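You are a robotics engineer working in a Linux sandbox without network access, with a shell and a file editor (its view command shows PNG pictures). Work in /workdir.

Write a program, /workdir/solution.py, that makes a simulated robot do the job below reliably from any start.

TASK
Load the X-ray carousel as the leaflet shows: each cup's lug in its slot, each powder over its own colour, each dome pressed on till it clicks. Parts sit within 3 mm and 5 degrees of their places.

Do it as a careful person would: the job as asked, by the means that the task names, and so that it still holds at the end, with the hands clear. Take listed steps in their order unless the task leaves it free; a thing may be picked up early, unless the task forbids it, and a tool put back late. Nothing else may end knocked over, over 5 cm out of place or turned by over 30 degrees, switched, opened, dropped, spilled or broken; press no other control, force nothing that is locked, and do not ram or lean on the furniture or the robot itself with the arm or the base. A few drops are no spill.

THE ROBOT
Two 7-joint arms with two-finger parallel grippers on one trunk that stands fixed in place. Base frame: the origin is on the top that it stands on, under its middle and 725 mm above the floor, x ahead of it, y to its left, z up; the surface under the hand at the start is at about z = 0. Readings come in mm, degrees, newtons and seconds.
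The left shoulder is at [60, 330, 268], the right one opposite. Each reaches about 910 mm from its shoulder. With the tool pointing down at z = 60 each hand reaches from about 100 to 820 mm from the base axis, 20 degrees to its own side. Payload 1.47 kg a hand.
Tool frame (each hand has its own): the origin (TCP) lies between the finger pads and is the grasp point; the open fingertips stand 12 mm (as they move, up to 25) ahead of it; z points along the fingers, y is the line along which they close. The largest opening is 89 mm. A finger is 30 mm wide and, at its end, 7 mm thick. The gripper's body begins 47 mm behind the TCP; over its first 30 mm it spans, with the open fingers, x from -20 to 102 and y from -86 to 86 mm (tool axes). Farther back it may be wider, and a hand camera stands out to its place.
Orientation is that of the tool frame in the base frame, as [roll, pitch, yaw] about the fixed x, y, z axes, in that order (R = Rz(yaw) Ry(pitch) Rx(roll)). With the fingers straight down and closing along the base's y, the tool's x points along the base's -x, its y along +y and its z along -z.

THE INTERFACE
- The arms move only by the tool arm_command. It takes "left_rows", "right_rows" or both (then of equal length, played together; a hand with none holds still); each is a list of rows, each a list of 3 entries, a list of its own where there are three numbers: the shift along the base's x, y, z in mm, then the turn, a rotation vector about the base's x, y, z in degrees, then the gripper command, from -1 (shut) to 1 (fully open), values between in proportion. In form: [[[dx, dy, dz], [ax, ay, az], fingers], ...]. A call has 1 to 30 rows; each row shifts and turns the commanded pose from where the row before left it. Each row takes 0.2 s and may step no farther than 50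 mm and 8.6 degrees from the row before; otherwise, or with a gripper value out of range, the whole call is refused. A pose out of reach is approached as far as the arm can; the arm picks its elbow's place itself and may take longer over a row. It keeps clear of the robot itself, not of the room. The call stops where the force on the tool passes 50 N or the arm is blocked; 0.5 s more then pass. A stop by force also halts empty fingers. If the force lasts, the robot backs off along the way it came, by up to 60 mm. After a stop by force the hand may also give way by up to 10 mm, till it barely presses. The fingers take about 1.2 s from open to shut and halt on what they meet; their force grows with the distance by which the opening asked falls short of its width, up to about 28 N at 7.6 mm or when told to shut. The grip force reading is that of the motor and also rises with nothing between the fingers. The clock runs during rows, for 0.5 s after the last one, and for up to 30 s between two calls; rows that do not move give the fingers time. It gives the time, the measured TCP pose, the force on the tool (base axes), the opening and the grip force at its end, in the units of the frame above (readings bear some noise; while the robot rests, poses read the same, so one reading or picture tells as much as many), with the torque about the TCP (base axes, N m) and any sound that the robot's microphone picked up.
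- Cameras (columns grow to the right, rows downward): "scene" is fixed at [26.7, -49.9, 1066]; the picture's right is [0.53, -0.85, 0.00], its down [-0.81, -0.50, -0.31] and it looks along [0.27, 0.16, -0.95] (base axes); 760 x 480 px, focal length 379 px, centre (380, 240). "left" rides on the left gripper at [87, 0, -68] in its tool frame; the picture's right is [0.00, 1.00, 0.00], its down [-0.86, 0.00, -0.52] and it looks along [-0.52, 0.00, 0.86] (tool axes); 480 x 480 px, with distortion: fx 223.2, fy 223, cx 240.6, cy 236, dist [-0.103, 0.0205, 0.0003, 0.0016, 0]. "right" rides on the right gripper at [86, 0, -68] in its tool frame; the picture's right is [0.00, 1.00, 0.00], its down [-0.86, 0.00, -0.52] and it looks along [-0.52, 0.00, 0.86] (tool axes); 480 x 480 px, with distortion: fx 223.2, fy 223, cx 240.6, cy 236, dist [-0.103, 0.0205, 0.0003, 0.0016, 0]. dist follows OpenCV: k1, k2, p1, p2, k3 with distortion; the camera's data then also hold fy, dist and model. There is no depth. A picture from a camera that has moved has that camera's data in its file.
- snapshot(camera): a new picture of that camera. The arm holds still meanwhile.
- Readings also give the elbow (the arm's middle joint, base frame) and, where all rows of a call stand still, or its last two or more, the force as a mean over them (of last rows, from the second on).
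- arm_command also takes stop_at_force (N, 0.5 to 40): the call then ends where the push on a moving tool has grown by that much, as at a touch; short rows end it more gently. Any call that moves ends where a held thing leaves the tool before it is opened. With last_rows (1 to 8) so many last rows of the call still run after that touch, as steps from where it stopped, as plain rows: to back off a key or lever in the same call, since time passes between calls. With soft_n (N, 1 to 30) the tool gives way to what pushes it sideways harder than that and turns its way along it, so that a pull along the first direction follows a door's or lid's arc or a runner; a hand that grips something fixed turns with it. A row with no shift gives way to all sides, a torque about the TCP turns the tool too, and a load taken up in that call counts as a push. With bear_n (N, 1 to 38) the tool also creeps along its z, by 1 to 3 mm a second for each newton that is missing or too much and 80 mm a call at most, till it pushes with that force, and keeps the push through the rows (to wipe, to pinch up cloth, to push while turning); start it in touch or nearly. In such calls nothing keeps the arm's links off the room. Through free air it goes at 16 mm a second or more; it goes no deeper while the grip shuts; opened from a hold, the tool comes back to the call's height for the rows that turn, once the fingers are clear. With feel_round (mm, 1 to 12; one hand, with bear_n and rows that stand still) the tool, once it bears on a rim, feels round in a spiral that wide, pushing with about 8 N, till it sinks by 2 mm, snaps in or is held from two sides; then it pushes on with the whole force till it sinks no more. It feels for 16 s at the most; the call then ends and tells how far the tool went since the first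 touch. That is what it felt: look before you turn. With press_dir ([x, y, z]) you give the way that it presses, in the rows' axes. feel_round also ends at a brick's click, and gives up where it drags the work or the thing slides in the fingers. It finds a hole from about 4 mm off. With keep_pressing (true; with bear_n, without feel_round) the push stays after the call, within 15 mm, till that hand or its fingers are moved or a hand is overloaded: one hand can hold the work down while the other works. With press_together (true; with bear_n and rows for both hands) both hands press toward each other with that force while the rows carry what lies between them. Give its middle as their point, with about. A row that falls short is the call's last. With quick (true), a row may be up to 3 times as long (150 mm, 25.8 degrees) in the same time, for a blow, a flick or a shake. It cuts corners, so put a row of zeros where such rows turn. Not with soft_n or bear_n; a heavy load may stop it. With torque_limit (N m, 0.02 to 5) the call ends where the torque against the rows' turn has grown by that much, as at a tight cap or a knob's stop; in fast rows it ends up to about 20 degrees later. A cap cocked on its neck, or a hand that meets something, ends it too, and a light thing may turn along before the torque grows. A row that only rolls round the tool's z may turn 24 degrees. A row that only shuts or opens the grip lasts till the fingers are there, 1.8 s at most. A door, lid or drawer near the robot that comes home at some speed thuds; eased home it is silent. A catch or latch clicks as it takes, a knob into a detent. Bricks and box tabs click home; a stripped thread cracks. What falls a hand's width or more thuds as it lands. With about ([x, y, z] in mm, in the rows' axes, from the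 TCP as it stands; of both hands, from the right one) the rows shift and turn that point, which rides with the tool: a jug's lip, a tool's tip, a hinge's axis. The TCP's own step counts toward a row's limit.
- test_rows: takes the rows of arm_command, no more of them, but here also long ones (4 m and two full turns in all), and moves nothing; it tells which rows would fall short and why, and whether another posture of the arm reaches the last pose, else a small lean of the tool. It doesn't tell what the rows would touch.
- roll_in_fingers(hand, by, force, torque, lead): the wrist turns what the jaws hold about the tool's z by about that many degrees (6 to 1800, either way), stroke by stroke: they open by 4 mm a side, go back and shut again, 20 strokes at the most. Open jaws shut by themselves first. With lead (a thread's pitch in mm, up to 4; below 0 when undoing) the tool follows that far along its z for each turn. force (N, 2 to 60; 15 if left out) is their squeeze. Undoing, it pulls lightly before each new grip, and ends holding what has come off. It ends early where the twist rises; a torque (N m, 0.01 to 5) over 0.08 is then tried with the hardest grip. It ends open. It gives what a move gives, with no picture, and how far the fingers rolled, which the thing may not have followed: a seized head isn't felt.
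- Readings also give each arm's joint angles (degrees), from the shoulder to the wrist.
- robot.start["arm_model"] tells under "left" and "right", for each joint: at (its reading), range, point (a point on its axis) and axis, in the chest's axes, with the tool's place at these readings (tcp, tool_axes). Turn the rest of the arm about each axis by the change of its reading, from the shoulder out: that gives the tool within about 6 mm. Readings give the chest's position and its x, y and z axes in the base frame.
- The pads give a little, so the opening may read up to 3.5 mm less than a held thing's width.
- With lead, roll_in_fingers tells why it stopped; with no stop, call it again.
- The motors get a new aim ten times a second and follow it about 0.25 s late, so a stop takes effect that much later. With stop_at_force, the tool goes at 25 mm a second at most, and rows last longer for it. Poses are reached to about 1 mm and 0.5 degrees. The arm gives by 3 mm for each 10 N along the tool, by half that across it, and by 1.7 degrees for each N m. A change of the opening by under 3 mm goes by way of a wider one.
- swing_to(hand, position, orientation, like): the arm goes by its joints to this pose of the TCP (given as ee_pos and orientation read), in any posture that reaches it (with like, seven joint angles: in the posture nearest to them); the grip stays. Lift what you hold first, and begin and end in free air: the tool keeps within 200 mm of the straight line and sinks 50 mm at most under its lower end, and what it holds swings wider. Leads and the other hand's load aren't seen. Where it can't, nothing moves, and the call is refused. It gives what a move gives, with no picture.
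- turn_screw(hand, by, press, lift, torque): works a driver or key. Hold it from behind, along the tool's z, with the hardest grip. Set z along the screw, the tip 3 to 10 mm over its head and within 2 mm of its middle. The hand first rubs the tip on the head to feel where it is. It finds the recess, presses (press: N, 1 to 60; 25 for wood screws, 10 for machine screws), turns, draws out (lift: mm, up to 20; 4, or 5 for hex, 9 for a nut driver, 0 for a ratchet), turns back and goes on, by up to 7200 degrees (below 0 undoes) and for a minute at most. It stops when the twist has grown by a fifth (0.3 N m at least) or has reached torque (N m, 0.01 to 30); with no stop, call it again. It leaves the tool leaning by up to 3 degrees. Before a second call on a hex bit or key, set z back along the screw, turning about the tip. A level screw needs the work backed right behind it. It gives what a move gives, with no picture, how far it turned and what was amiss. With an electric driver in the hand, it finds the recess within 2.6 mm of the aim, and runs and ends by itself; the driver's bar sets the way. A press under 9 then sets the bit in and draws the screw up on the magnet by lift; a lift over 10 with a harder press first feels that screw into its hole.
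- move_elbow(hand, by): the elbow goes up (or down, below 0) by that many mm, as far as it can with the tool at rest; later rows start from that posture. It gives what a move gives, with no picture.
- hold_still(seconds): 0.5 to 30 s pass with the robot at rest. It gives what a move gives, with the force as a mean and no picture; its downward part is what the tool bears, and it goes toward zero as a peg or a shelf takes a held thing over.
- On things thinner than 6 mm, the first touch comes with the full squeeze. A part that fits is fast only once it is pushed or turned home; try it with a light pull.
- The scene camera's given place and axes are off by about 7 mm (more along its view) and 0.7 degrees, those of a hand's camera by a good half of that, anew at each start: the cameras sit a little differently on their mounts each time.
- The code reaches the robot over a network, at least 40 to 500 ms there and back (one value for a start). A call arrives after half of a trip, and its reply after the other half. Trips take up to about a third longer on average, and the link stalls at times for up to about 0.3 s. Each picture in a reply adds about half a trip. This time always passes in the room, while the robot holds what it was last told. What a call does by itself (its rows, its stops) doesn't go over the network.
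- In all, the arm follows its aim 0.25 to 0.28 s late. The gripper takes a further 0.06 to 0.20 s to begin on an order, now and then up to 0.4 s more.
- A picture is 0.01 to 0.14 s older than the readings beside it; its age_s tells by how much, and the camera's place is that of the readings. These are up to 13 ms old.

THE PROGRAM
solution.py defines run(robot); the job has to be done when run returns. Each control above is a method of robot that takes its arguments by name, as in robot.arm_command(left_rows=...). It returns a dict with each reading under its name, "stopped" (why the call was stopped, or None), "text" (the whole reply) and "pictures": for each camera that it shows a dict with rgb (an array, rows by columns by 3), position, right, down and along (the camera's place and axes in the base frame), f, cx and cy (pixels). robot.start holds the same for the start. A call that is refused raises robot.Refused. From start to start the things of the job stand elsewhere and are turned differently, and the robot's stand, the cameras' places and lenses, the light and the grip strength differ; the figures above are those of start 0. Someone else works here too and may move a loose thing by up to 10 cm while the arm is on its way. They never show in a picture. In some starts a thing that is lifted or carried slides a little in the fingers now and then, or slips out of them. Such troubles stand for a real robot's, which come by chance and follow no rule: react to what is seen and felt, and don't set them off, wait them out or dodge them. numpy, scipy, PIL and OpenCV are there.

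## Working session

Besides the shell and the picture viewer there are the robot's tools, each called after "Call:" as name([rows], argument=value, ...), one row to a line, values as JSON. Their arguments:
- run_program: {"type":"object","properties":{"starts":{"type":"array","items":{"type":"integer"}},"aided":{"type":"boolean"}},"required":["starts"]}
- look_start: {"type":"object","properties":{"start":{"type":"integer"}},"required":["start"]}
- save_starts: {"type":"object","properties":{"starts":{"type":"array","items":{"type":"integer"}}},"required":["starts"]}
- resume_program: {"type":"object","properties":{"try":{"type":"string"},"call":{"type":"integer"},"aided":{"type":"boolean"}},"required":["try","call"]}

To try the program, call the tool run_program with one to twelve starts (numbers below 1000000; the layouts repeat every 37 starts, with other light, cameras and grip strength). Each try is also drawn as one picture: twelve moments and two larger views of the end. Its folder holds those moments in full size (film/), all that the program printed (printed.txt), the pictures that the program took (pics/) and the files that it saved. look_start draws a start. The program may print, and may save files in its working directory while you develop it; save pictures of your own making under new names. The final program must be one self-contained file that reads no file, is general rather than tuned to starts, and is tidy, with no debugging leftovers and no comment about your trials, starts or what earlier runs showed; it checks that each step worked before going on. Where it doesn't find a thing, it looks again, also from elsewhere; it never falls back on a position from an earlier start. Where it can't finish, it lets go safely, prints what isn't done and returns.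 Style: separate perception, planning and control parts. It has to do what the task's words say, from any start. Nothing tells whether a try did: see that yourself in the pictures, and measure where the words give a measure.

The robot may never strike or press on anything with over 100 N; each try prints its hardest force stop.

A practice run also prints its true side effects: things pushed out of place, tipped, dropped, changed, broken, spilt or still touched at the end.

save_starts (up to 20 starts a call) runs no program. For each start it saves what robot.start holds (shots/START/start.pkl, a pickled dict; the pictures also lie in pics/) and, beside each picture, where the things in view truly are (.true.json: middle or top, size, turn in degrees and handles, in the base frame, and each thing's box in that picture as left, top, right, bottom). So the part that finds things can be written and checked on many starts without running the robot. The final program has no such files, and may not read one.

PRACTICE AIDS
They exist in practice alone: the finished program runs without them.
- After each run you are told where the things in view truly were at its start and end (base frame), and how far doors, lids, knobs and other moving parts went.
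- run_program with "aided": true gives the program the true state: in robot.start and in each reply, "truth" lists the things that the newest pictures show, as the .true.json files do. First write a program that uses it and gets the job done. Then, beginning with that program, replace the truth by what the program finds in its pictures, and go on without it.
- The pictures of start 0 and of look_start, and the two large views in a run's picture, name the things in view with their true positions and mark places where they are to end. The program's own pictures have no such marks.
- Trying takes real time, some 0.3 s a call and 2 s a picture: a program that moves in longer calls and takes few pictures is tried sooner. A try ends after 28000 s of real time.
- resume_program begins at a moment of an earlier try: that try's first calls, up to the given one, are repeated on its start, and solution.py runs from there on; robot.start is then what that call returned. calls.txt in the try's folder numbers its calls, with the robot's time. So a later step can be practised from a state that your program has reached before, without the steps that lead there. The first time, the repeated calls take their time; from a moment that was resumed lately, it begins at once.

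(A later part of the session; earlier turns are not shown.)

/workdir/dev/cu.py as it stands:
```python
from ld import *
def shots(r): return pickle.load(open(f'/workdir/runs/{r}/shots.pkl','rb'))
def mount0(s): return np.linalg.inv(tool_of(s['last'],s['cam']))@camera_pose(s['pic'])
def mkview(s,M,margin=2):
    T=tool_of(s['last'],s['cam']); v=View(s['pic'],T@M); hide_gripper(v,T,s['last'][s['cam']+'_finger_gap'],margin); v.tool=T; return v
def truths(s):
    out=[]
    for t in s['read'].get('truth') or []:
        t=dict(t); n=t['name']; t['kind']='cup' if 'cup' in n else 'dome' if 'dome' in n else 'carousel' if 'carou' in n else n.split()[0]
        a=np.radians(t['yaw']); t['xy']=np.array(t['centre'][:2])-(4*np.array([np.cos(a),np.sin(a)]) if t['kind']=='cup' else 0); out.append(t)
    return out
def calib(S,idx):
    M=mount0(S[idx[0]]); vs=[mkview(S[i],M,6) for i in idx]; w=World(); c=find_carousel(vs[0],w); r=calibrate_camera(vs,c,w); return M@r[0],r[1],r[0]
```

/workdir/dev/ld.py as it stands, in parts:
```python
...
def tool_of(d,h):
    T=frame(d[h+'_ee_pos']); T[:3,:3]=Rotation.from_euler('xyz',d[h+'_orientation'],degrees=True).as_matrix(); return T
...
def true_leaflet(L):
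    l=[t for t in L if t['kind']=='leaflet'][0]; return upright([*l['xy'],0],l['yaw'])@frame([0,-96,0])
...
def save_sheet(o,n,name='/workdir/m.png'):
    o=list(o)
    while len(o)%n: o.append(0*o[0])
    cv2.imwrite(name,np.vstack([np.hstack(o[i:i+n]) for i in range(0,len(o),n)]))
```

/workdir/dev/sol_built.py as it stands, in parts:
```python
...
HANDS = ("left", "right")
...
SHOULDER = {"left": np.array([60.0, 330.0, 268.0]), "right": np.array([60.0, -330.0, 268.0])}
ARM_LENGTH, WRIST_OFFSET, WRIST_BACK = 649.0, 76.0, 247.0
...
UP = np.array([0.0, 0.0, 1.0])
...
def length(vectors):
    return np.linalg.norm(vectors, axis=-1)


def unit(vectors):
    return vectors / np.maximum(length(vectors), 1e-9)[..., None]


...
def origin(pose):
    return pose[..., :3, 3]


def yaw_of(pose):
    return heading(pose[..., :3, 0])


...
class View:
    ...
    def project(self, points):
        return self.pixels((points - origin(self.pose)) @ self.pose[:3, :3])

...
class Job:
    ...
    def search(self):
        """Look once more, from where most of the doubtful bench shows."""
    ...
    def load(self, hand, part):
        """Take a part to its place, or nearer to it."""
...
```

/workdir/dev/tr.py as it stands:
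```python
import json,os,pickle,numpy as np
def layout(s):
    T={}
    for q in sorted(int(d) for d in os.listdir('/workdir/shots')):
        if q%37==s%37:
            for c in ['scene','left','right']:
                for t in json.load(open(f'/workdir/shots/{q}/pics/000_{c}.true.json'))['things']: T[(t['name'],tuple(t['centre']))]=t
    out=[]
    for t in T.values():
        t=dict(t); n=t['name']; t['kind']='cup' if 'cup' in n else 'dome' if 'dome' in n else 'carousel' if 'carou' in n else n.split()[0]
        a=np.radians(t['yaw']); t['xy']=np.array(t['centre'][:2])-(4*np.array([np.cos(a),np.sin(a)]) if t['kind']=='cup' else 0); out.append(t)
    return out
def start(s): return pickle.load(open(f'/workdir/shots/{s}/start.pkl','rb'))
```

```bash
cd /workdir && grep -n -E "^reach_for|reach_for ->|SETBACK|^search|^seek|LYING|^examine|insert ->|^leave|^rest" runs/025_start277/log.txt | cut -c1-170 | head -90
```

```text
2:reach_for =========== left cup [573.7 259.    0. ] yaw 144.2 tilt 0.0 real 10 | d[643,362]e19s8 d[790,496]e23s8 c[574,259]e19s5L c[464,423]e16s4L c[415,510]e16s4L c[812
17:  reach_for -> red cost 18 [574.9 262.1   0. ] yaw 142.2 tilt 0.0 tool [519.4  -7.5  31.3 129.7  -0. ] | TRUE sample cup err [-0.2 -0.4  0. ] yaw 142.0 tilt 0
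30:  insert -> True
31:leave left
35:reach_for =========== left cup [464.3 422.8   0. ] yaw 36.7 tilt 0.0 real 67 | d[648,363]e1s8 d[790,496]e23s8 c[464,423]e16s4L c[415,510]e16s4L c[812,336]e25s5L d[289,
41:  reach_for -> green cost 12 [466.9 426.    0. ] yaw 37.6 tilt 0.0 tool [418.1  13.3  31.3  24.3  -0. ] | TRUE sample cup err [0.1 0.5 0. ] yaw 38.0 tilt 0
49:SETBACK in travel stopped in row 12 (left hand): the held thing left the tool
55:reach_for =========== left cup [483.3 222.4   0. ] yaw 21.9 tilt 0.0 real 89 | d[630,366]e2s8 d[790,496]e23s8 c[418,512]e1s7L c[812,336]e25s5L d[289,69]e5s9 gp[286,-14
61:  reach_for -> green cost 6 [483.4 222.    0. ] yaw 22.0 tilt 0.0 tool [436.9 -14.3  31.3  36.3  -0. ] | TRUE sample cup err [0.1 0.5 0. ] yaw 22.0 tilt 0
86:  insert -> False
106:  insert -> False
127:  insert -> False
128:SETBACK in seat the cup does not go into its place
130:rest left
142:seek_lost left
157:LYING 3 cup [379.5 231.4  32. ] yaw 0.2 tilt 12.4 score 0.15 | TRUE sample cup err [ 0.4  1.4 20. ] yaw 91.0 tilt 0
158:reach_for =========== left cup [524.1 274.9   0. ] yaw -0.2 tilt 0.0 real 252 | d[630,366]e2s9 d[790,496]e23s8 c[418,512]e1s7L c[812,336]e25s5L d[292,71]e1s9 gp[293,-
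164:  reach_for -> green cost 17 [525.1 274.1   0. ] yaw 0.1 tilt 0.0 tool [468.4  -6.8  31.3  57.   -0. ] | TRUE sample cup err [0.1 0.1 0. ] yaw 0.0 tilt 0
186:  insert -> True
187:leave left
191:reach_for =========== left cup [ 288.9 -113.6    0. ] yaw -106.2 tilt 0.0 real 291 | d[630,366]e2s9 d[790,496]e23s8 c[418,512]e1s7L c[812,336]e25s5L d[292,71]e1s9 gp[
196:SETBACK in reach_for a cup is not where it was seen
200:reach_for =========== left cup [417.9 512.2   0. ] yaw -179.8 tilt 0.0 real 301 | d[630,366]e2s9 d[790,496]e23s8 c[418,512]e1s7L c[812,336]e25s5L d[292,71]e1s9 gp[288
206:  reach_for -> blue cost 46 [418.8 512.6   0. ] yaw 179.8 tilt 0.0 tool [ 402.6   27.    31.3 -147.2   -0. ] | TRUE sample cup err [ 0.8 -0.4  0. ] yaw 180.0 tilt 0
210:SETBACK in pick the left hand did not get hold of the cup
216:reach_for =========== left cup [484.8 438.8   0. ] yaw 173.9 tilt 0.0 real 320 | d[630,366]e2s9 d[790,496]e23s8 c[812,336]e25s5L d[292,71]e1s9 gp[288,-144]e1s8 bp[339
222:  reach_for -> blue cost 40 [484.3 438.3   0. ] yaw 173.5 tilt 0.0 tool [ 437.9   14.3   31.3 -150.8   -0. ] | TRUE sample cup err [ 0.3 -0.2  0. ] yaw 173.0 tilt 0
235:  insert -> True
236:leave left
240:reach_for =========== left cup [816.  339.5   0. ] yaw -132.6 tilt 0.0 real 348 | d[645,366]e3s9 d[790,496]e23s8 c[816,339]e12s5L d[289,69]e1s9 gp[288,-144]e1s8 bp[34
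246:  reach_for -> RELAY cost 183 [817.2 337.3   0. ] yaw -134.0 tilt 0.0 tool [756.8   0.6  34.8 -34.5 -18. ] | TRUE sample cup err [0.5 0.4 0. ] yaw -134.0 tilt 0
252:rest left
263:reach_for =========== left cup [550.7 300.   -0. ] yaw -134.9 tilt 0.0 real 388 | d[645,365]e1s9 d[794,497]e4s8 d[289,69]e1s9 gp[288,-144]e1s8 bp[340,12]e1s9 rp[113,-
269:  reach_for -> yellow cost 16 [550.9 300.3   0. ] yaw -134.7 tilt 0.0 tool [ 491.8   -3.5   31.3 -111.3   -0. ] | TRUE sample cup err [0.  0.5 0. ] yaw -135.0 tilt 0
282:  insert -> True
283:leave left
287:reach_for =========== left blue powder [339.6  11.7   0. ] yaw 0.0 tilt 0.0 real 422 | d[645,365]e1s9 d[794,497]e4s8 d[289,68]e1s9 gp[288,-144]e1s8 bp[340,12]e1s9 rp[
293:  reach_for -> blue cost 7 [339.3  11.6   0. ] yaw 0.0 tilt 0.0 tool [423.5 -48.8  31.3 -11.2  -0. ] | TRUE blue powder sample err [ 0.3 -0.4  0. ] yaw 161.0 tilt 0
306:  insert -> True
307:leave left
311:reach_for =========== left yellow powder [ 99.4 104.9   0. ] yaw 0.0 tilt 0.0 real 453 | d[645,365]e1s9 d[794,497]e4s8 d[291,69]e1s9 gp[289,-143]e1s9 rp[113,-51]e4s8 
318:  reach_for -> yellow cost 12 [ 99.5 106.1   0. ] yaw 0.0 tilt 0.0 tool [227.4 -80.   31.3  20.   -0. ] | TRUE yellow powder sample err [0.5 0.1 0. ] yaw -18.0 tilt 0
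331:  insert -> True
332:leave left
336:reach_for =========== left green powder [ 289.4 -143.5    0. ] yaw 0.0 tilt 0.0 real 485 | d[645,365]e1s9 d[794,497]e4s8 d[289,68]e2s9 gp[289,-143]e1s9 rp[113,-51]e4s
342:  reach_for -> green cost 22 [ 288.4 -144.1    0. ] yaw 0.0 tilt 0.0 tool [526.2 -64.3  31.3   4.3  -0. ] | TRUE green powder sample err [ 0.4 -0.1  0. ] yaw 97.0 til
350:SETBACK in travel stopped in row 12 (left hand): the held thing left the tool
356:reach_for =========== left green powder [381.3 -12.    0. ] yaw 0.0 tilt 0.0 real 507 | d[645,365]e1s9 d[794,497]e4s8 d[289,68]e2s9 rp[113,-51]e4s8 d[18,165]e9s7 gp[3
361:SETBACK in reach_for a green powder is not where it was seen
365:reach_for =========== left red powder [113.2 -51.4   0. ] yaw 0.0 tilt 0.0 real 518 | d[645,365]e1s9 d[794,497]e4s8 d[289,68]e2s9 rp[113,-51]e4s8 d[18,165]e9s7
371:  reach_for -> red cost 50 [113.3 -50.6   0. ] yaw 0.0 tilt 0.0 tool [384.1 -82.1  32.7  52.1   6. ] | TRUE red powder sample err [0.3 0.4 0. ] yaw -67.0 tilt 0
379:SETBACK in travel stopped in row 7 (left hand): the held thing left the tool
385:reach_for =========== left red powder [148.8 -21.1   0. ] yaw 0.0 tilt 0.0 real 549 | d[645,365]e1s9 d[794,497]e4s8 d[288,69]e1s9 d[19,166]e5s7 rp[149,-21]e2s9
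391:  reach_for -> red cost 16 [148.4 -21.2   0. ] yaw 0.0 tilt 0.0 tool [362.1 -75.9  31.3  45.9  -0. ] | TRUE red powder sample err [0.4 0.8 0. ] yaw -64.0 tilt 0
404:  insert -> True
405:leave left
409:search 
414:reach_for =========== left green powder [387.4 -10.1  -0. ] yaw 0.0 tilt 0.0 real 596 | d[645,365]e1s9 d[794,497]e4s9 d[288,69]e1s9 d[19,166]e5s7 gp[387,-10]e2s2
419:SETBACK in reach_for a green powder is not where it was seen
423:search 
428:search 
436:search 
438:SETBACK in travel stopped in row 12 (right hand): the arm was blocked (forearm on something outside)
441:search 
447:search 
453:search 
455:SETBACK in travel stopped in row 12 (right hand): the arm was blocked (upper arm on something outside)
458:search 
463:search 
465:SETBACK in travel stopped in row 10 (right hand): the arm was blocked (upper arm on something outside)
468:search 
473:search 
476:SETBACK in travel stopped in row 14 (right hand): the arm was blocked (upper arm on something outside)
479:search 
486:search 
493:search 
504:search 
511:seek_lost right
530:LYING 3 green powder [392.3 204.2  33.7] yaw 2.8 tilt 39.5 score 0.00 | TRUE red powder sample err [ 13.3 -25.8   4.7] yaw -63.0 tilt 0
531:reach_for =========== right green powder [385.3  -8.2  -0. ] yaw 0.0 tilt 0.0 real 841 | d[645,365]e1s9 d[794,497]e4s9 d[289,68]e2s10 d[19,166]e5s8 c[391,-9]e14s4 gp[
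537:  reach_for -> green cost 18 [381.4 -12.3   0. ] yaw 0.0 tilt 0.0 tool [451.9  44.7  31.3 -34.7  -0. ] | TRUE green powder sample err [ 6.4 -0.3  4. ] yaw 98.0 tilt 9
550:  insert -> True
551:leave right
555:reach_for =========== right dome [289.   67.9   0. ] yaw 0.0 tilt 0.0 real 863 | d[645,365]e1s9 d[794,497]e4s9 d[289,68]e2s10 d[19,166]e5s8
561:  reach_for -> yellow cost 9 [288.4  68.5   0. ] yaw 0.0 tilt 0.0 tool [459.4  60.2  25.7 -10.2  -0. ] | TRUE sample dome err [-0.6 -0.5  0. ] yaw -69.0 tilt 0
574:  insert -> True
575:leave right
579:reach_for =========== left dome [644.8 365.4   0. ] yaw 0.0 tilt 0.0 real 884 | d[645,365]e1s9 d[794,497]e4s9 d[19,166]e5s8
587:  reach_for -> red cost 19 [645.  365.2   0. ] yaw 0.0 tilt 0.0 tool [586.1   3.4  25.7  56.6  -0. ] | TRUE sample dome err [0.  0.2 0. ] yaw 106.0 tilt 0
600:  insert -> True
```

View /workdir/runs/025_start277/film.png

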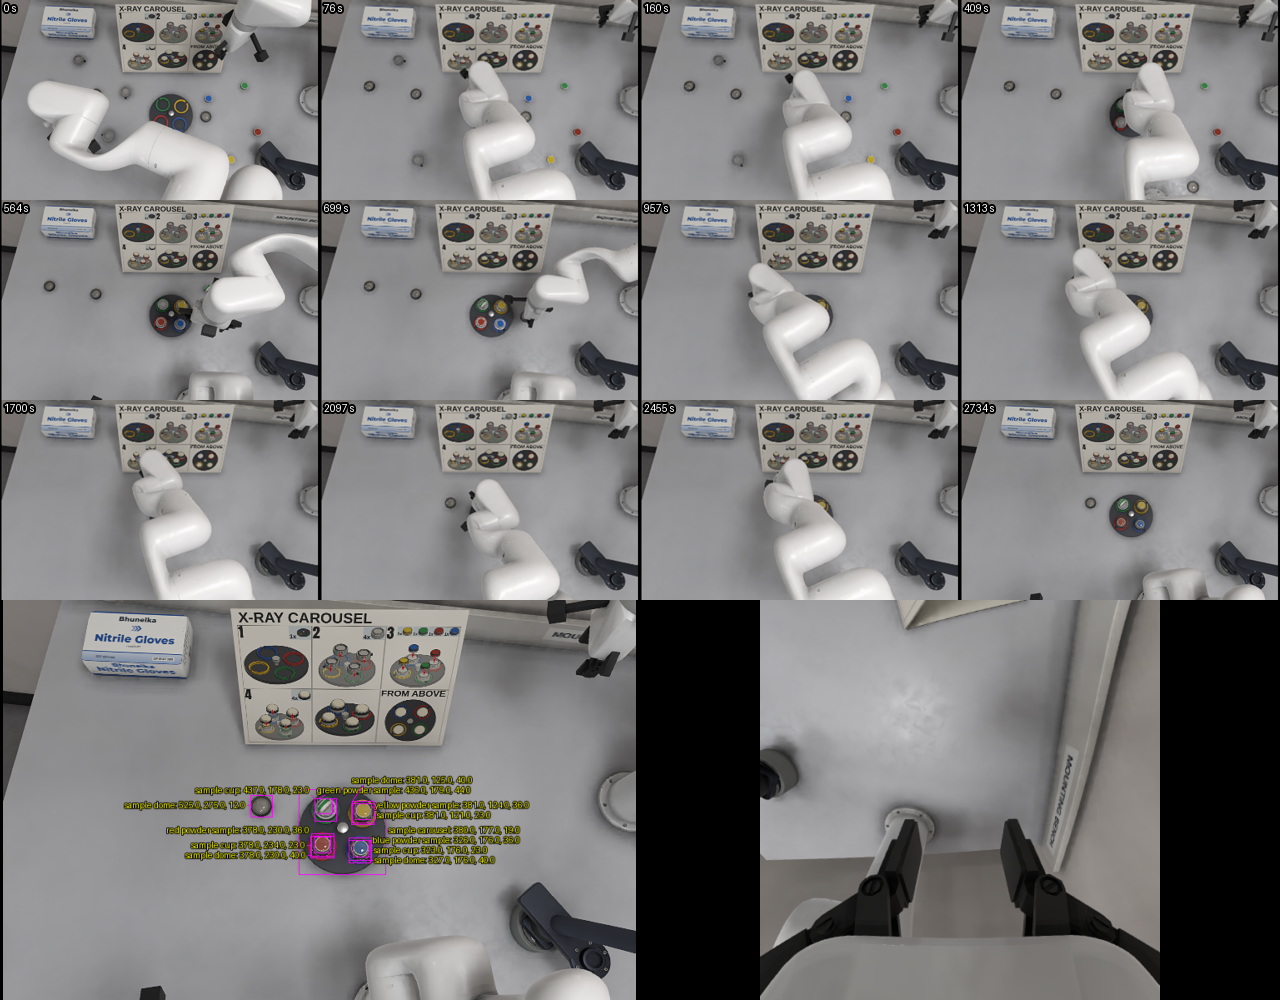

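```bash
cd /workdir && sed -n '343,364p;434,478p;531,553p' runs/025_start277/log.txt | cut -c1-250; cat dev/sv.py dev/x2.py dev/drop.py
```

```text
   #258 t415.6 arm_c l n5  [ 288.4 -143.6   61.9] [-180.     0.   -60.1] F [-0.8  0.   0.3] gap 43.2 J [ 59  24   5 115  -3  41   6]   
   #259 t418.0 arm_c l n9 {'stop_at_force': 6} [ 288.1 -143.9   31.5] [-180.     0.   -60.1] F [-0.5  0.1 -0.4] gap 43.2 J [ 59  27   5 116  -4  37   7]   
   #260 t419.4 arm_c l n2  [ 288.1 -143.9   31.6] [-180.     0.   -60.1] F [-0.3 -0.3  0.9] gap 29.9 J [ 59  27   5 116  -4  37   7]   
   #261 snap 51 left
  pick -> [0.06, 0.0, 31.6] pitch 0.0 spin -60.1
   #262 t421.1 arm_c l n5  [ 288.4 -143.5   84.5] [-180.     0.   -60.1] F [-0.3 -0.2 -0.3] gap 29.9 J [ 59  21   6 114  -3  44   6]   HELD d[-0.7  0.1 -0.1] yaw 97 tilt 0
   #264 t424.1 arm_c l n17  [471.1  88.6  84.1] [179.9   0.3 -48.6] F [ 2.2  4.5 -1. ] gap 0.0 J [ 35  14  -5 126   2  41 -19] STOP stopped in row 12 (left hand): the held thing left the tool; the commanded pose is now the  HELD d[-85.9  44.1  24. ] 
SETBACK in travel stopped in row 12 (left hand): the held thing left the tool
recover left
   #265 t425.9 arm_c l n2  [468.   82.6  85.1] [179.8   0.2 -49.1] F [0.5 0.  0.3] gap 43.7 J [ 35  14  -4 126   2  41 -19]   
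   #266 t427.1 arm_c l n3  [467.7  82.8 104.9] [179.8   0.2 -49.1] F [0.6 0.  0.3] gap 43.7 J [ 35  11  -4 125   1  44 -19]   
   #267 t428.9 arm_c l n2  [467.7  82.8 104.7] [179.8   0.2 -49.1] F [0.2 0.4 0.1] gap 88.9 J [ 35  11  -4 125   1  44 -19]   
   #268 snap 52 left
reach_for =========== left green powder [381.3 -12.    0. ] yaw 0.0 tilt 0.0 real 507 | d[645,365]e1s9 d[794,497]e4s8 d[289,68]e2s9 rp[113,-51]e4s8 d[18,165]e9s7 gp[381,-12]e2s7
calibrate left
  calibrate -> [ 86.5   0.9 -66. ] [379.7 177.1   0. ] yaw 91.5 tilt 0.0
   #270 t432.8 arm_c l n8  [381.  -10.7 110.9] [179.9   0.  -80.1] F [0.9 0.5 1.3] gap 44.4 J [ 42   9   5 127  -1  44 -33]   
   #271 snap 53 left
SETBACK in reach_for a green powder is not where it was seen
recover left
   #272 t436.1 arm_c l n2  [381.1 -10.6 110.9] [179.9   0.  -80.1] F [ 0.4 -0.4  0.6] gap 88.6 J [ 42   9   5 127  -1  44 -33]   
   #273 snap 54 left
   #327 snap 69 scene
  search -> d[645,365]e1s9 d[794,497]e4s9 d[288,69]e1s9 d[19,166]e5s7 c[364,-10]e4s3
search 
   #329 t524.3 arm_c r n12  [ 293.4 -301.8  153.3] [179.7   0.7   2.9] F [ 0.8 -0.2  0.3] gap 89.0 J [ 20 -46 -13 166 -11  60  13] STOP stopped in row 12 (right hand): the arm was blocked (forearm on something outside); the co  
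SETBACK in travel stopped in row 12 (right hand): the arm was blocked (forearm on something outside)
recover right
   #330 snap 70 right
search 
   #332 t528.2 arm_c r n5  [ 315.4 -298.3  161.8] [180.   -0.3  15.8] F [-0.8 -0.3  0.1] gap 89.0 J [ 23 -42 -16 163 -12  59   2]   
   #333 t529.3 move_ r n0  [ 315.2 -298.3  161.6] [180.   -0.3  15.8] F [-0.3  0.  -0.7] gap 89.0 J [  9 -41  -2 163  -1  58  -8]   
   #334 snap 71 right
   #335 snap 72 scene
  search -> d[645,365]e1s9 d[794,497]e4s9 d[288,69]e1s9 d[19,166]e5s7 c[364,-10]e4s3
search 
   #337 t538.8 arm_c r n21  [ 295.6 -282.6  183. ] [-179.9    0.  -120.1] F [-0.2  0.4 -0.1] gap 89.0 J [-20 -53  29 161  24  70 109]   
   #338 t540.0 move_ r n0  [ 295.6 -282.7  183. ] [-179.9    0.  -120. ] F [ 0.2 -0.1 -0.1] gap 89.0 J [  6 -47   5 162   4  65 128]   
   #339 snap 73 right
   #340 snap 74 scene
  search -> d[645,365]e1s9 d[794,497]e4s9 d[288,69]e1s9 d[19,166]e5s7 c[364,-10]e4s3
search 
   #342 t547.4 arm_c r n19  [ 158.4 -116.   166.6] [-180.    -0.3  -65.6] F [ 0.9  0.4 -1.3] gap 89.0 J [ 43 -50  22 164  18  65 115] STOP stopped in row 12 (right hand): the arm was blocked (upper arm on something outside); the   
SETBACK in travel stopped in row 12 (right hand): the arm was blocked (upper arm on something outside)
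recover right
   #343 snap 75 right
search 
   #345 t551.6 arm_c r n8  [ 317.5 -224.6  181.7] [-179.9    0.1  -69.3] F [-1.4 -0.6  0.4] gap 89.0 J [ 20 -37   2 157   1  60  90]   
   #346 snap 76 right
   #347 snap 77 scene
  search -> d[645,365]e1s9 d[794,497]e4s9 d[288,69]e1s9 d[19,166]e5s7 c[364,-10]e4s3
search 
   #349 t558.5 arm_c r n13  [148.9 -99.8 271.6] [-179.9   -0.3  -43.9] F [-0.4 -0.8 -1. ] gap 89.0 J [ 44 -50  18 148  14  82  97] STOP stopped in row 10 (right hand): the arm was blocked (upper arm on something outside); the   
SETBACK in travel stopped in row 10 (right hand): the arm was blocked (upper arm on something outside)
recover right
   #350 snap 78 right
search 
   #352 t563.3 arm_c r n11  [254.5 165.  307.3] [179.9   0.2 -52.3] F [-1.1 -0.5  0.3] gap 89.0 J [ 37  12  36  91  -7  79 126]   
   #353 snap 79 right
   #354 snap 80 scene
  search -> d[645,365]e1s9 d[794,497]e4s9 d[288,69]e1s9 d[19,166]e5s8 c[364,-10]e4s4
search 
   #355 TEST right hand would fall short: row 9, 10, 11, 12, 13, 14, 15, 16, 17, 18, 19, 20, 21, 22, 23, 24, 25, 26 (row 9: the arm would meet the other arm; short by 12.0 mm and 4.0 degrees; another posture of the arm reaches the last pose)
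   #357 t571.2 arm_c r n14  [ 63.4 -73.2 331.1] [179.9   0.6  -1.7] F [ 0.6 -1.   0.2] gap 89.0 J [ 60 -47  18 136  13  90  74] STOP stopped in row 14 (right hand): the arm was blocked (upper arm on something outside); the   
SETBACK in travel stopped in row 14 (right hand): the arm was blocked (upper arm on something outside)
recover right
   #358 snap 81 right
reach_for =========== right green powder [385.3  -8.2  -0. ] yaw 0.0 tilt 0.0 real 841 | d[645,365]e1s9 d[794,497]e4s9 d[289,68]e2s10 d[19,166]e5s8 c[391,-9]e14s4 gp[385,-8]e13s2
calibrate right
  calibrate -> [ 83.9  -0.4 -69.2] [380.  176.6   0. ] yaw 91.6 tilt 0.0
   #412 t675.1 arm_c r n12  [384.9  -8.3 111.5] [180.   -0.1   0. ] F [-0.1  0.8 -0.5] gap 43.8 J [ 54   7  -9 129   2  44  44]   
   #413 snap 96 right
   #415 t677.5 arm_c r n4  [381.8 -12.8 111.5] [-180.    -0.2    9.9] F [-0.1  0.2  0.9] gap 43.8 J [ 53   6  -9 130   1  43  34]   
  reach_for -> green cost 18 [381.4 -12.3   0. ] yaw 0.0 tilt 0.0 tool [451.9  44.7  31.3 -34.7  -0. ] | TRUE green powder sample err [ 6.4 -0.3  4. ] yaw 98.0 tilt 90
   #416 t679.1 arm_c r n5  [381.7 -12.9  61. ] [-180.    -0.2    9.9] F [ 0.  -0.2 -0.4] gap 43.8 J [ 52  13  -8 132   3  35  33]   
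   #417 t681.3 arm_c r n8 {'stop_at_force': 6} [380.8 -12.6  30.8] [-180.    -0.2    9.9] F [ 0.8 -0.1  0.1] gap 43.8 J [ 52  17  -7 133   4  30  32]   
   #418 t682.6 arm_c r n2  [380.8 -12.6  30.8] [-180.    -0.2    9.9] F [ 0.8  0.1 -0.1] gap 30.1 J [ 52  17  -7 133   4  30  32]   
   #419 snap 97 right
  pick -> [-2.43, 0.0, 30.79] pitch 0.2 spin 9.9
   #420 t684.4 arm_c r n5  [380.9 -12.   83.8] [-180.    -0.2    9.9] F [ 1.   0.1 -0.1] gap 30.1 J [ 52  10  -8 132   2  39  34]   HELD d[-2.7  0.1 -8. ] yaw 99 tilt 90
   #422 t687.4 arm_c r n11  [432.4 180.1  84.1] [-179.8   -0.1   12. ] F [-0.6  0.1  0. ] gap 30.1 J [58 40 -5 84  4 56 39]   HELD d[-3.1  0.  -7.7] yaw 99 tilt 90
   #423 snap 98 right
  check_grip -> True [-2.43, 0.0, 30.79] pitch 0.2 spin 9.9| TRUE green powder sample err [3.1 0.7 3.3] yaw 101.0 tilt 90
insert green (0,) carousel [379.5 176.6   0. ] yaw 91.8 tilt 0.0
   #424 t690.9 arm_c r n13 {'stop_at_force': 3} [435.5 179.   59.8] [-179.8   -0.1   11.9] F [-0.3  0.4 -0.3] gap 30.1 J [58 42 -5 85  4 53 39] STOP stopped in row 13 (right hand): the force on the tool changed by as much as was asked; the  HELD d[-3
  touch_down -> off [0.8 0.3 0. ]
  insert -> True
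leave right
   #425 t692.3 arm_c r n2  [435.5 179.   59.8] [-179.8   -0.1   11.9] F [ 0.3 -0.3 -0.4] gap 39.9 J [58 42 -5 85  4 53 39]   HELD d[-3.  -1.1 -8. ] yaw 99 tilt 90
   #426 t693.9 arm_c r n5  [434.  178.7 105.3] [179.6  -0.2  12. ] F [-0.7 -0.6 -0.4] gap 39.3 J [58 39 -5 83  4 59 40]   
from cu import *
def fullview(s):
    v=mkview(s,s['mount'],2 if s['cal'] else 6) if s['cam']!='scene' else View(s['pic'],camera_pose(s['pic']),25)
    hide_stand(v)
    for h in HANDS:
        if h!=s['cam']: hide_arm(v,h,np.array(s['last'][h+'_elbow']),tool_of(s['last'],h))
    hide_leaflet(v,s['leaflet']); return v
if __name__=='__main__':
    Sx=shots(sys.argv[1]); save_sheet([cv2.resize(draw(fullview(Sx[int(i)])),(480,480)) for i in sys.argv[2:]],min(3,len(sys.argv)-2))
import cv2,glob,sys,numpy as np
fs=sorted(glob.glob(f'/workdir/runs/{sys.argv[1]}/pics/*.png'))[int(sys.argv[2]):int(sys.argv[3])]
o=[]
for f in fs:
    im=cv2.resize(cv2.imread(f),(200,200),interpolation=cv2.INTER_AREA); cv2.putText(im,f.split('/')[-1][:-4],(2,12),0,.45,(0,0,255),1); o.append(im)
while len(o)%8: o.append(0*o[0])
cv2.imwrite('/workdir/m.png',np.vstack([np.hstack(o[i:i+8]) for i in range(0,len(o),8)]))
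_follow = Arms.follow; _DR = {}
def _dfollow(self, hand, poses, **k):
    j = _SPY.job; st = [f.name for f in _tb.extract_stack()]
    rng = _DR.setdefault('rng', np.random.default_rng(int(abs(_SPY.start['left_ee_pos'][0]) * 10)))
    key = sum(j.world.loaded.values())
    if j.held and 'seat' in st and st[-3] == 'travel' and key not in _DR:
        _DR[key] = 1
        if rng.random() < 0.6:
            n = int(rng.integers(0, 7)); poses = list(poses)
            if n == 0: poses += [frame([*rng.normal(0, 1.8, 2), -10]) @ poses[-1] @ upright(yaw=rng.normal(0, 2.5))] * 3
            poses = (poses + [poses[-1]] * 2)[-29:] if len(poses) < 28 else None
            rows = self.rows(hand, poses)
            for row in rows[-max(n, 1):]: row[2] = 2 * (2 * j.held.shape.radius + 6) / FULL_GAP - 1
            _log('INJECT', n)
            self.take_reading(hand, self.robot.arm_command(**{hand + '_rows': rows}), poses[-1])
            self.play(hand, [poses[-1]] * 2)
            raise Setback('injected drop')
    return _follow(self, hand, poses, **k)
Arms.follow = lambda self, hand, poses, **k: (_dfollow if len(poses) < 24 else _follow)(self, hand, poses, **k)
```

```bash
cd /workdir && cat > dev/q2.py <<'E'
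import glob,re,collections
N=collections.Counter(); runs=0
for f in sorted(glob.glob('/workdir/runs/*/log.txt')):
    name=None; runs+=1
    for l in open(f):
        m=re.search(r'reach_for =+ \w+ (?:\w+ )?(cup|powder|dome)',l)
        if m: name=m.group(1)
        if 'SETBACK' in l and 'left the tool' in l: N[name,l.split()[2]]+=1
print(runs,N)
E
python3 dev/q2.py; cat dev/cu.py | head -60; cat dev/p1.py; cat > dev/q3.py <<'E'
from cu import *
S=shots('025_start277'); o=[]
for i in (52,53,54,96,97,98,99,93,94,95):
    s=S[i]; v=mkview(s,s['mount'],2)
    t=[t for t in s['read']['truth'] if 'green p' in t['name']]
    if not t: continue
    t=t[0]; print(i,t)
    u,w=v.project(np.array([t['centre']]))[0].round().astype(int)
    im=cv2.copyMakeBorder(s['pic']['rgb'],60,60,60,60,0)[w:w+120,u:u+120]
    o.append(cv2.resize(im,(300,300),interpolation=cv2.INTER_CUBIC))
save_sheet(o,5)
E
cd dev && python3 q3.py
```

```text
88 Counter({('cup', 'travel'): 11, ('dome', 'travel'): 8, ('powder', 'travel'): 8, ('cup', 'seat'): 3, ('dome', 'pick'): 2, ('cup', 'pick'): 1, ('cup', 'rest'): 1, ('powder', 'seat'): 1})
from ld import *
def shots(r): return pickle.load(open(f'/workdir/runs/{r}/shots.pkl','rb'))
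def mount0(s): return np.linalg.inv(tool_of(s['last'],s['cam']))@camera_pose(s['pic'])
def mkview(s,M,margin=2):
    T=tool_of(s['last'],s['cam']); v=View(s['pic'],T@M); hide_gripper(v,T,s['last'][s['cam']+'_finger_gap'],margin); v.tool=T; return v
def truths(s):
    out=[]
    for t in s['read'].get('truth') or []:
        t=dict(t); n=t['name']; t['kind']='cup' if 'cup' in n else 'dome' if 'dome' in n else 'carousel' if 'carou' in n else n.split()[0]
        a=np.radians(t['yaw']); t['xy']=np.array(t['centre'][:2])-(4*np.array([np.cos(a),np.sin(a)]) if t['kind']=='cup' else 0); out.append(t)
    return out
def calib(S,idx):
    M=mount0(S[idx[0]]); vs=[mkview(S[i],M,6) for i in idx]; w=World(); c=find_carousel(vs[0],w); r=calibrate_camera(vs,c,w); return M@r[0],r[1],r[0]
from ld import *
def posture(d,h): return Posture(tool_of(d,h),np.array(d[h+'_elbow']),np.array(d[h+'_joint angles']),d[h+'_finger_gap'])
def true_world(s):
    L=layout(s); w=World(true_leaflet(L),carousel=true_carousel(L))
    for t in L:
        if t['kind'] in ('box','leaflet','carousel'): continue
        sh=CUP if t['kind']=='cup' else DOME if t['kind']=='dome' else POWDER
        w.parts.append(Part(sh,upright([*t['xy'],0],t['yaw']),t['kind'] if sh is POWDER else '',sh is CUP,.8,1)); w.places.append(np.array([*t['xy'],0]))
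    return w
def at(h,tool,gap=58):
    az=heading(origin(tool)-SHOULDER[h]); return Posture(tool,SHOULDER[h]+[0,0,285]-90*direction(az),np.zeros(7),gap)
if __name__=='__main__':
  rng=np.random.default_rng(0)
  for s in range(int(sys.argv[1]),int(sys.argv[2])):
    d=start(s); w=true_world(s); arms={h:posture(d,h) for h in HANDS}; o=f'{s}'; park={}; tp=0;tg=0
    def go(h,goal,sph=None,wo=None):
        global tp
        t0=time.time(); p=plan_path(Space(w,arms,h,hand_spheres(arms[h].gap) if sph is None else sph,wo),arms[h],goal,rng,sph is not None); tp=max(tp,time.time()-t0); arms[h]=at(h,goal); return '' if p is not None else '!PATH'
    for h in HANDS:
        park[h]=plan_parking(w,arms,h)[0]; o+=f" {to_polar(h,park[h])[1]:.0f}"+go(h,park[h])
    busy='left'
    for sh in STACK:
        while w.stations_for(sh):
            P=[p for p in w.parts if p.shape is sh]
            t0=time.time(); G=plan_grasps(w,arms,[busy,OTHER[busy]],sh,P); tg=max(tg,time.time()-t0)
            if not G:
                if P: o+=f' NOGRASP{[origin(p.pose)[:2].round().tolist() for p in P]}'
                for c in w.stations_for(sh): w.loaded[c]+=1
                break
            g=G[0]; h=g.hand
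            if h!=busy: o+=go(busy,plan_parking(w,arms,busy)[0]); busy=h
            o+=" "+h[0]+(f"{to_polar(h,g.tool)[4]:.0f}" if g.station and abs(to_polar(h,g.tool)[4])>1 else "")+go(h,backed_off(g.tool,HOVER)); grip=np.linalg.inv(g.tool)@g.part.pose; w.parts.remove(g.part)
            H=carry_height(sh); arms[h]=at(h,backed_off(g.tool,H/-g.tool[2,2])); sph=hand_spheres(2*sh.radius,sh,grip)
            if g.station:
                T=plan_seating(w,arms,h,g.station,sh,grip)[0]; o+=go(h,frame([0,0,H-sh.seat])@T,sph); w.loaded[g.station]+=1
            else:
                T=plan_resting(w,arms,h,sh,grip)[0]; o+=f"[{sh.name[0]}{origin(g.part.pose)[:2].round().astype(int).tolist()} {to_polar(h,g.tool)[4]:.0f}]".replace(' ','')+go(h,frame([0,0,H])@T,sph); g.part.pose=T@grip; g.part.failures[0]+=.1; g.part.relays+=1; w.parts.append(g.part)
                if g.part.failures[0]>.25: o+='LOOP'; w.parts.remove(g.part)
            arms[h]=at(h,backed_off(T,HOVER))
    print(o,f'{tp:.1f} {tg:.1f}')
52 {'name': 'green powder sample', 'centre': [375.0, -12.0, 15.0], 'size': [30.0, 30.0, 14.0], 'yaw': 98.0, 'tilt': 90, 'foot_top_z': [-4.0, 34.0]}
53 {'name': 'green powder sample', 'centre': [375.0, -12.0, 15.0], 'size': [30.0, 30.0, 14.0], 'yaw': 98.0, 'tilt': 90, 'foot_top_z': [-4.0, 34.0]}
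54 {'name': 'green powder sample', 'centre': [375.0, -12.0, 15.0], 'size': [30.0, 30.0, 14.0], 'yaw': 98.0, 'tilt': 90, 'foot_top_z': [-4.0, 34.0]}
96 {'name': 'green powder sample', 'centre': [375.0, -12.0, 15.0], 'size': [30.0, 30.0, 14.0], 'yaw': 98.0, 'tilt': 90, 'foot_top_z': [-4.0, 34.0]}
97 {'name': 'green powder sample', 'centre': [375.0, -13.0, 15.0], 'size': [30.0, 30.0, 14.0], 'yaw': 99.0, 'tilt': 90, 'foot_top_z': [-4.0, 34.0]}
98 {'name': 'green powder sample', 'centre': [427.0, 179.0, 68.0], 'size': [30.0, 30.0, 14.0], 'yaw': 101.0, 'tilt': 90, 'foot_top_z': [50.0, 87.0]}
99 {'name': 'green powder sample', 'centre': [430.0, 179.0, 44.0], 'size': [30.0, 30.0, 14.0], 'yaw': 101.0, 'tilt': 90, 'foot_top_z': [25.0, 63.0]}
93 {'name': 'green powder sample', 'centre': [375.0, -12.0, 15.0], 'size': [30.0, 30.0, 14.0], 'yaw': 98.0, 'tilt': 90, 'foot_top_z': [-4.0, 34.0]}
94 {'name': 'green powder sample', 'centre': [375.0, -12.0, 15.0], 'size': [30.0, 30.0, 14.0], 'yaw': 98.0, 'tilt': 90, 'foot_top_z': [-4.0, 34.0]}
95 {'name': 'green powder sample', 'centre': [375.0, -12.0, 15.0], 'size': [30.0, 30.0, 14.0], 'yaw': 98.0, 'tilt': 90, 'foot_top_z': [-4.0, 34.0]}
```

View /workdir/m.png

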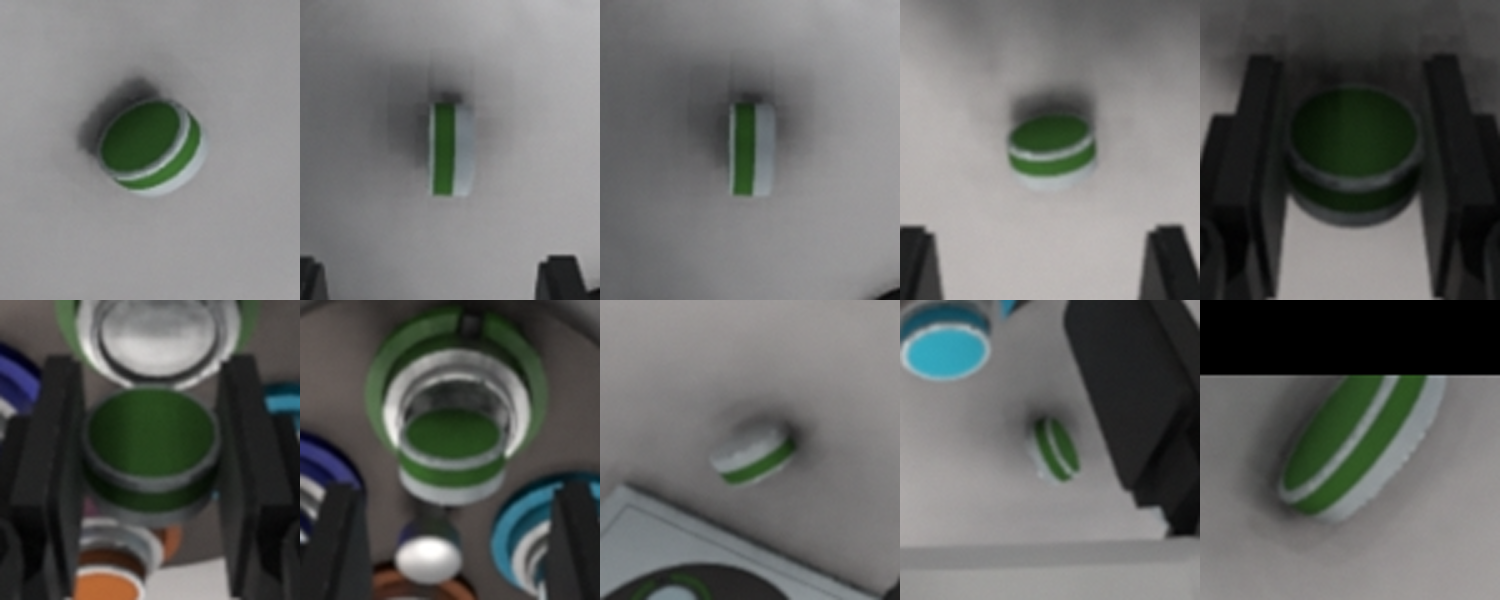

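```bash
cd /workdir && cp -r src src_v5 && cat dev/ld.py | head -40; cat > dev/q4.py <<'E'
from cu import *
import glob
def elbow_of(hand,tools):
    axis=tools[..., :3, 2]; wrist = origin(tools) - WRIST_BACK * axis
    outward = unit((wrist - SHOULDER[hand]) * [1, 1, 0])
    j = wrist - WRIST_OFFSET * unit(outward - axis * (outward * axis).sum(-1, keepdims=True))-SHOULDER[hand]
    d=length(j); U=297;F=ARM_LENGTH-U
    e=np.arcsin(j[...,2]/d)+np.arccos(np.clip((U*U+d*d-F*F)/(2*U*d),-1,1))
    return U*np.cos(e),outward
rows=[]
for f in sorted(glob.glob('/workdir/runs/025*/shots.pkl')):
    for s in pickle.load(open(f,'rb')):
        h=s['cam']
        if h=='scene': continue
        T=tool_of(s['last'],h); r,o=elbow_of(h,T); E=np.array(s['last'][h+'_elbow'])-SHOULDER[h]; J=s['last'][h+'_joint angles']
        rows.append([r,E@o,E@np.cross(UP,o),J[1],J[2],length(E)])
R=np.array(rows); R=R[np.argsort(R[:,0])]; print(len(R)); print(R[[0,1,2,3,4,6,8,12,16,24,32,50,80,120,200,300,500,-1]])
for s in range(37):
    L=layout(s); lf=true_leaflet(L); b=[t for t in L if t['kind']=='box']
    print(s,origin(lf)[:2].round(),round(yaw_of(lf)),[round(((SHOULDER[h]-origin(lf))@lf[:3,0])) for h in HANDS],(b[0]['xy'],b[0]['yaw']) if b else '',end=' | ')
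E
cd dev; python3 q4.py
```

```text
import glob,sys,types,time,pickle
from tr import *
def _load():
    src=''.join(open(f).read() for f in sorted(glob.glob('/workdir/src/[1-8]_*.py')))
    open('/workdir/dev/sol_built.py','w').write(src)
_load()
from sol_built import *
import sol_built as S
np.set_printoptions(suppress=True,precision=2,linewidth=200)
def tool_of(d,h):
    T=frame(d[h+'_ee_pos']); T[:3,:3]=Rotation.from_euler('xyz',d[h+'_orientation'],degrees=True).as_matrix(); return T
def start_views(d):
    out={}
    for c,p in d['pictures'].items():
        v=View(p,camera_pose(p)); hide_stand(v)
        for h in HANDS:
            if h==c: hide_gripper(v,tool_of(d,h),d[h+'_finger_gap'],5)
            else: hide_arm(v,h,np.array(d[h+'_elbow']),tool_of(d,h))
        out[c]=v
    return out
def true_leaflet(L):
    l=[t for t in L if t['kind']=='leaflet'][0]; return upright([*l['xy'],0],l['yaw'])@frame([0,-96,0])
def true_carousel(L):
    l=[t for t in L if t['kind']=='carousel'][0]; return upright([*l['xy'],0],l['yaw']+45)
def draw(v):
    im=v.rgb[:,:,::-1].clip(0,255).copy(); im[v.clear<.5]=im[v.clear<.5]*.7+[60,0,0]; return im.astype('uint8')

def crop(v,px,half,size,items=(),text=''):
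    k=size/(2*half); M=np.array([[k,0,size/2-k*px[0]],[0,k,size/2-k*px[1]]])
    im=cv2.warpAffine(v.rgb[:,:,::-1].copy(),M,(size,size),flags=cv2.INTER_CUBIC); im=(255*(im.clip(0,255)/255)**.75).astype('uint8')
    for pts,col in items:
        for p in v.project(pts)@M[:,:2].T+M[:,2]: cv2.circle(im,(int(p[0]*16),int(p[1]*16)),12,col,-1,cv2.LINE_AA,4)
    cv2.putText(im,text,(2,11),0,.4,(0,255,255),1); return im
def save_sheet(o,n,name='/workdir/m.png'):
    o=list(o)
    while len(o)%n: o.append(0*o[0])
    cv2.imwrite(name,np.vstack([np.hstack(o[i:i+n]) for i in range(0,len(o),n)]))
1098
[[-188.26 -182.64   54.78  -50.     15.9   296.54]
 [-187.16 -181.22   41.14  -49.2    12.2   298.11]
 [-186.08 -181.4    34.48  -48.9   -10.8   294.48]
 [-182.03 -156.4  -175.84  -59.9    44.5   296.28]
 [-181.03 -178.63   25.27  -47.4    -7.2   298.17]
 [-180.8  -166.04   98.88  -50.4    18.1   297.21]
 [-180.1  -177.43   19.62  -47.2     5.4   297.19]
 [-179.05 -179.17   31.84  -46.9    -9.4   298.65]
 [-175.46 -171.59    8.91  -45.7    -3.1   297.12]
 [-170.27 -167.46    5.    -44.5     1.4   297.96]
 [-165.05 -162.87  -57.91  -44.8    15.9   299.35]
 [-157.88 -154.89   -8.15  -41.8    -2.6   296.76]
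 [-132.74 -130.62  -25.75  -36.5     6.    298.44]
 [-108.8  -105.25   21.79  -31.3    -9.    297.03]
 [ -79.48  -78.39  -40.91  -26.3    18.6   297.64]
 [ -32.65  -32.87   13.15  -16.3    -9.4   298.21]
 [  15.3    20.32   40.76  -10.5    48.9   296.12]
 [ 289.62  291.01  -32.7    69.7   -24.2   298.61]]
0 [522. 127.] -94 [-171, 488] (array([700., 680.]), -86.0) | 1 [501.  93.] -94 [-206, 452]  | 2 [ 487. -100.] -85 [-466, 192] (array([650., 430.]), -86.0) | 3 [532. -36.] -87 [-390, 269] (array([700., 380.]), -86.0) | 4 [527. -69.] -44 [-613, -155]  | 5 [533. 154.] -96 [-126, 531] (array([700., 680.]), -86.0) | 6 [496. 202.] -97 [-74, 581]  | 7 [438.  20.] -47 [-485, -2]  | 8 [ 504. -118.] -88 [-464, 196] (array([700., 280.]), -86.0) | 9 [547. -94.] -46 [-643, -168]  | 10 [531. 201.] -73 [-261, 370]  | 11 [478.  68.] -99 [-193, 459]  | 12 [566. -91.] -43 [-657, -207]  | 13 [533. 312.] -86 [-51, 608]  | 14 [509. 183.] -89 [-154, 505] (array([700., 580.]), -86.0) | 15 [533. 206.] -101 [-31, 617] (array([700., 680.]), -86.0) | 16 [479.  72.] -133 [97, 580]  | 17 [471. 104.] -97 [-175, 481]  | 18 [524.  56.] -129 [80, 593]  | 19 [498. 128.] -88 [-218, 442] (array([700., 680.]), -86.0) | 20 [483.  41.] -86 [-318, 341] (array([650., 530.]), -86.0) | 21 [433.  29.] -84 [-338, 318] (array([600., 480.]), -86.0) | 22 [541. 133.] -135 [201, 668]  | 23 [532. -50.] -99 [-301, 350]  | 24 [455. 217.] -84 [-154, 503]  | 25 [531. 138.] -97 [-134, 522]  | 26 [ 389. -297.] -89 [-632, 28] (array([600., 180.]), -86.0) | 27 [ 459. -328.] -92 [-643, 16] (array([650., 230.]), -86.0) | 28 [539.  11.] -94 [-285, 373]  | 29 [468. 141.] -95 [-152, 505] (array([650., 580.]), -86.0) | 30 [457. 126.] -139 [166, 599]  | 31 [ 509. -195.] -83 [-575, 80]  | 32 [456.  74.] -141 [146, 561]  | 33 [510.  87.]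 -86 [-274, 385] (array([700., 630.]), -86.0) | 34 [506. 161.] -96 [-121, 535]  | 35 [500. -71.] -90 [-401, 259]  | 36 [479. 119.] -82 [-268, 386] (array([650., 580.]), -86.0) | 
```

```bash
cd /workdir && cat > dev/q5.py <<'E'
import re,sys,glob,numpy as np
np.set_printoptions(suppress=True,precision=1,linewidth=200)
def arr(s): return np.array([float(x) for x in s.split()])
rows=[]
for f in sorted(glob.glob('/workdir/runs/02[45]_*/log.txt')):
    H=[]; n=0; name=''; spins=[]
    for i,l in enumerate(open(f)):
        if l.startswith('reach_for'): name=re.search(r'= (\w+ [a-z ]+) \[',l).group(1); H=[]; n=0; spins=[]
        if 'cup' not in name: continue
        if 'reach_for ->' in l: pol=arr(re.search(r'tool \[([^\]]*)',l).group(1)); y0=float(re.search(r'yaw (\S+)',l).group(1)); spins=[round((pol[1]+pol[3]-y0+180)%360-180,1)]
        if 'pick ->' in l or 'check_grip ->' in l: spins.append(float(re.search(r'spin ([-\d.]+)',l).group(1)))
        h=re.search(r'HELD d\[([^\]]*)\] yaw (\S+) tilt (\S+)',l)
        if h and 'gap 43' in l: H.append([*arr(h.group(1)),float(h.group(2))])
        if 'touch_down ->' in l: n+=1
        if l.startswith('leave') or 'does not go' in l: rows.append((n,f.split('/')[3][9:],i,name[0],pol[4],spins[:3],np.mean(H,0)))
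for r in sorted(rows,key=lambda r:-r[0])[:22]: print(*r)
A=np.array([[r[0],r[5][0],r[5][1],r[5][2],*r[6]] for r in rows])
print(len(A),(A[:,0]==1).sum(),'yaw err sd',A[:,7].std(),'first-peck',A[A[:,0]==1,7].std(), 'xy',A[:,4:6].mean(0),A[:,4:6].std(0))
true=A[:,3]-A[:,7]
for k in (1,2,3): print(k,(A[:,k]-true).mean().round(2),(A[:,k]-true).std().round(2))
E
python3 dev/q5.py
```

```text
15 228 84 l -0.0 [np.float64(-10.0), -11.3, -11.2] [-0.3  0.1 -0.3 -1.7]
15 265 217 l -12.0 [np.float64(-49.9), -50.9, -51.2] [ 0.3  0.3 -0.9  0.3]
15 277 127 l -0.0 [np.float64(0.0), -0.0, -0.1] [ 0.2 -0.  -0.4 -0.2]
11 228 178 l -0.0 [np.float64(50.0), 49.8, 52.2] [-0.2 -0.2 -0.2 -1.7]
8 260 58 l -0.0 [np.float64(10.0), 11.5, 11.3] [-0.2 -0.2 -0.   1.5]
8 267 169 l -0.0 [np.float64(-20.0), -19.5, -19.5] nan
6 211 49 l -0.0 [np.float64(10.0), 11.2, 12.0] [-1.  -0.2  0.8  1.5]
6 226 82 r -0.0 [np.float64(10.0), 11.2, 11.0] [-0.1 -0.1  1.7  0. ]
6 232 122 l -0.0 [np.float64(-10.1), -10.0, -9.4] [0.1 0.  2.7 1.5]
6 252 75 l -0.0 [np.float64(0.0), 0.3, 0.3] nan
6 265 68 l -0.0 [np.float64(0.0), 0.6, 0.5] [-0.4  0.1 -0.1  0.1]
6 265 138 l -0.0 [np.float64(20.0), 20.7, 20.8] nan
4 277 186 l -0.0 [np.float64(50.1), 49.9, 50.0] [-0.2 -0.2 -0.1 -1.2]
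3 211 91 r -6.0 [np.float64(40.0), 40.5, 40.5] [-0.2 -0.2 -0.   0.5]
3 212 126 r -18.0 [np.float64(30.0), 31.8, 31.7] [-0.1 -0.3 -0.4  0.1]
3 223 61 l -0.0 [np.float64(10.0), 11.4, 11.3] [-0.3 -0.1 -0.1  0.6]
3 226 146 r -24.0 [np.float64(40.0), 41.8, 41.5] [-0.2 -0.1 -0.3  0. ]
3 228 114 l -0.0 [np.float64(10.0), 10.6, 10.3] [-0.4  0.1  0.  -0.4]
3 232 61 l -0.0 [np.float64(-40.0), -38.4, -38.4] [-0.   0.3 -0.1  2. ]
3 246 38 l -0.0 [np.float64(-10.1), -11.4, -11.2] [-0.2  0.1  0.  -0.7]
3 246 151 l 6.0 [np.float64(40.0), 39.9, 40.0] [ 0.1  0.  -0.3 -0.9]
3 252 182 l -12.0 [np.float64(0.0), 0.6, 0.6] [ 0.1 -0.   0.1  0.8]
numpy/_core/fromnumeric.py:3860: RuntimeWarning: Mean of empty slice.
  return _methods._mean(a, axis=axis, dtype=dtype,
numpy/_core/_methods.py:144: RuntimeWarning: invalid value encountered in scalar divide
  ret = ret.dtype.type(ret / rcount)
Traceback (most recent call last):
  File "/workdir/dev/q5.py", line 17, in <module>
    A=np.array([[r[0],r[5][0],r[5][1],r[5][2],*r[6]] for r in rows])
                ^^^^^^^^^^^^^^^^^^^^^^^^^^^^^^^^^^^^
TypeError: Value after * must be an iterable, not numpy.float64
```

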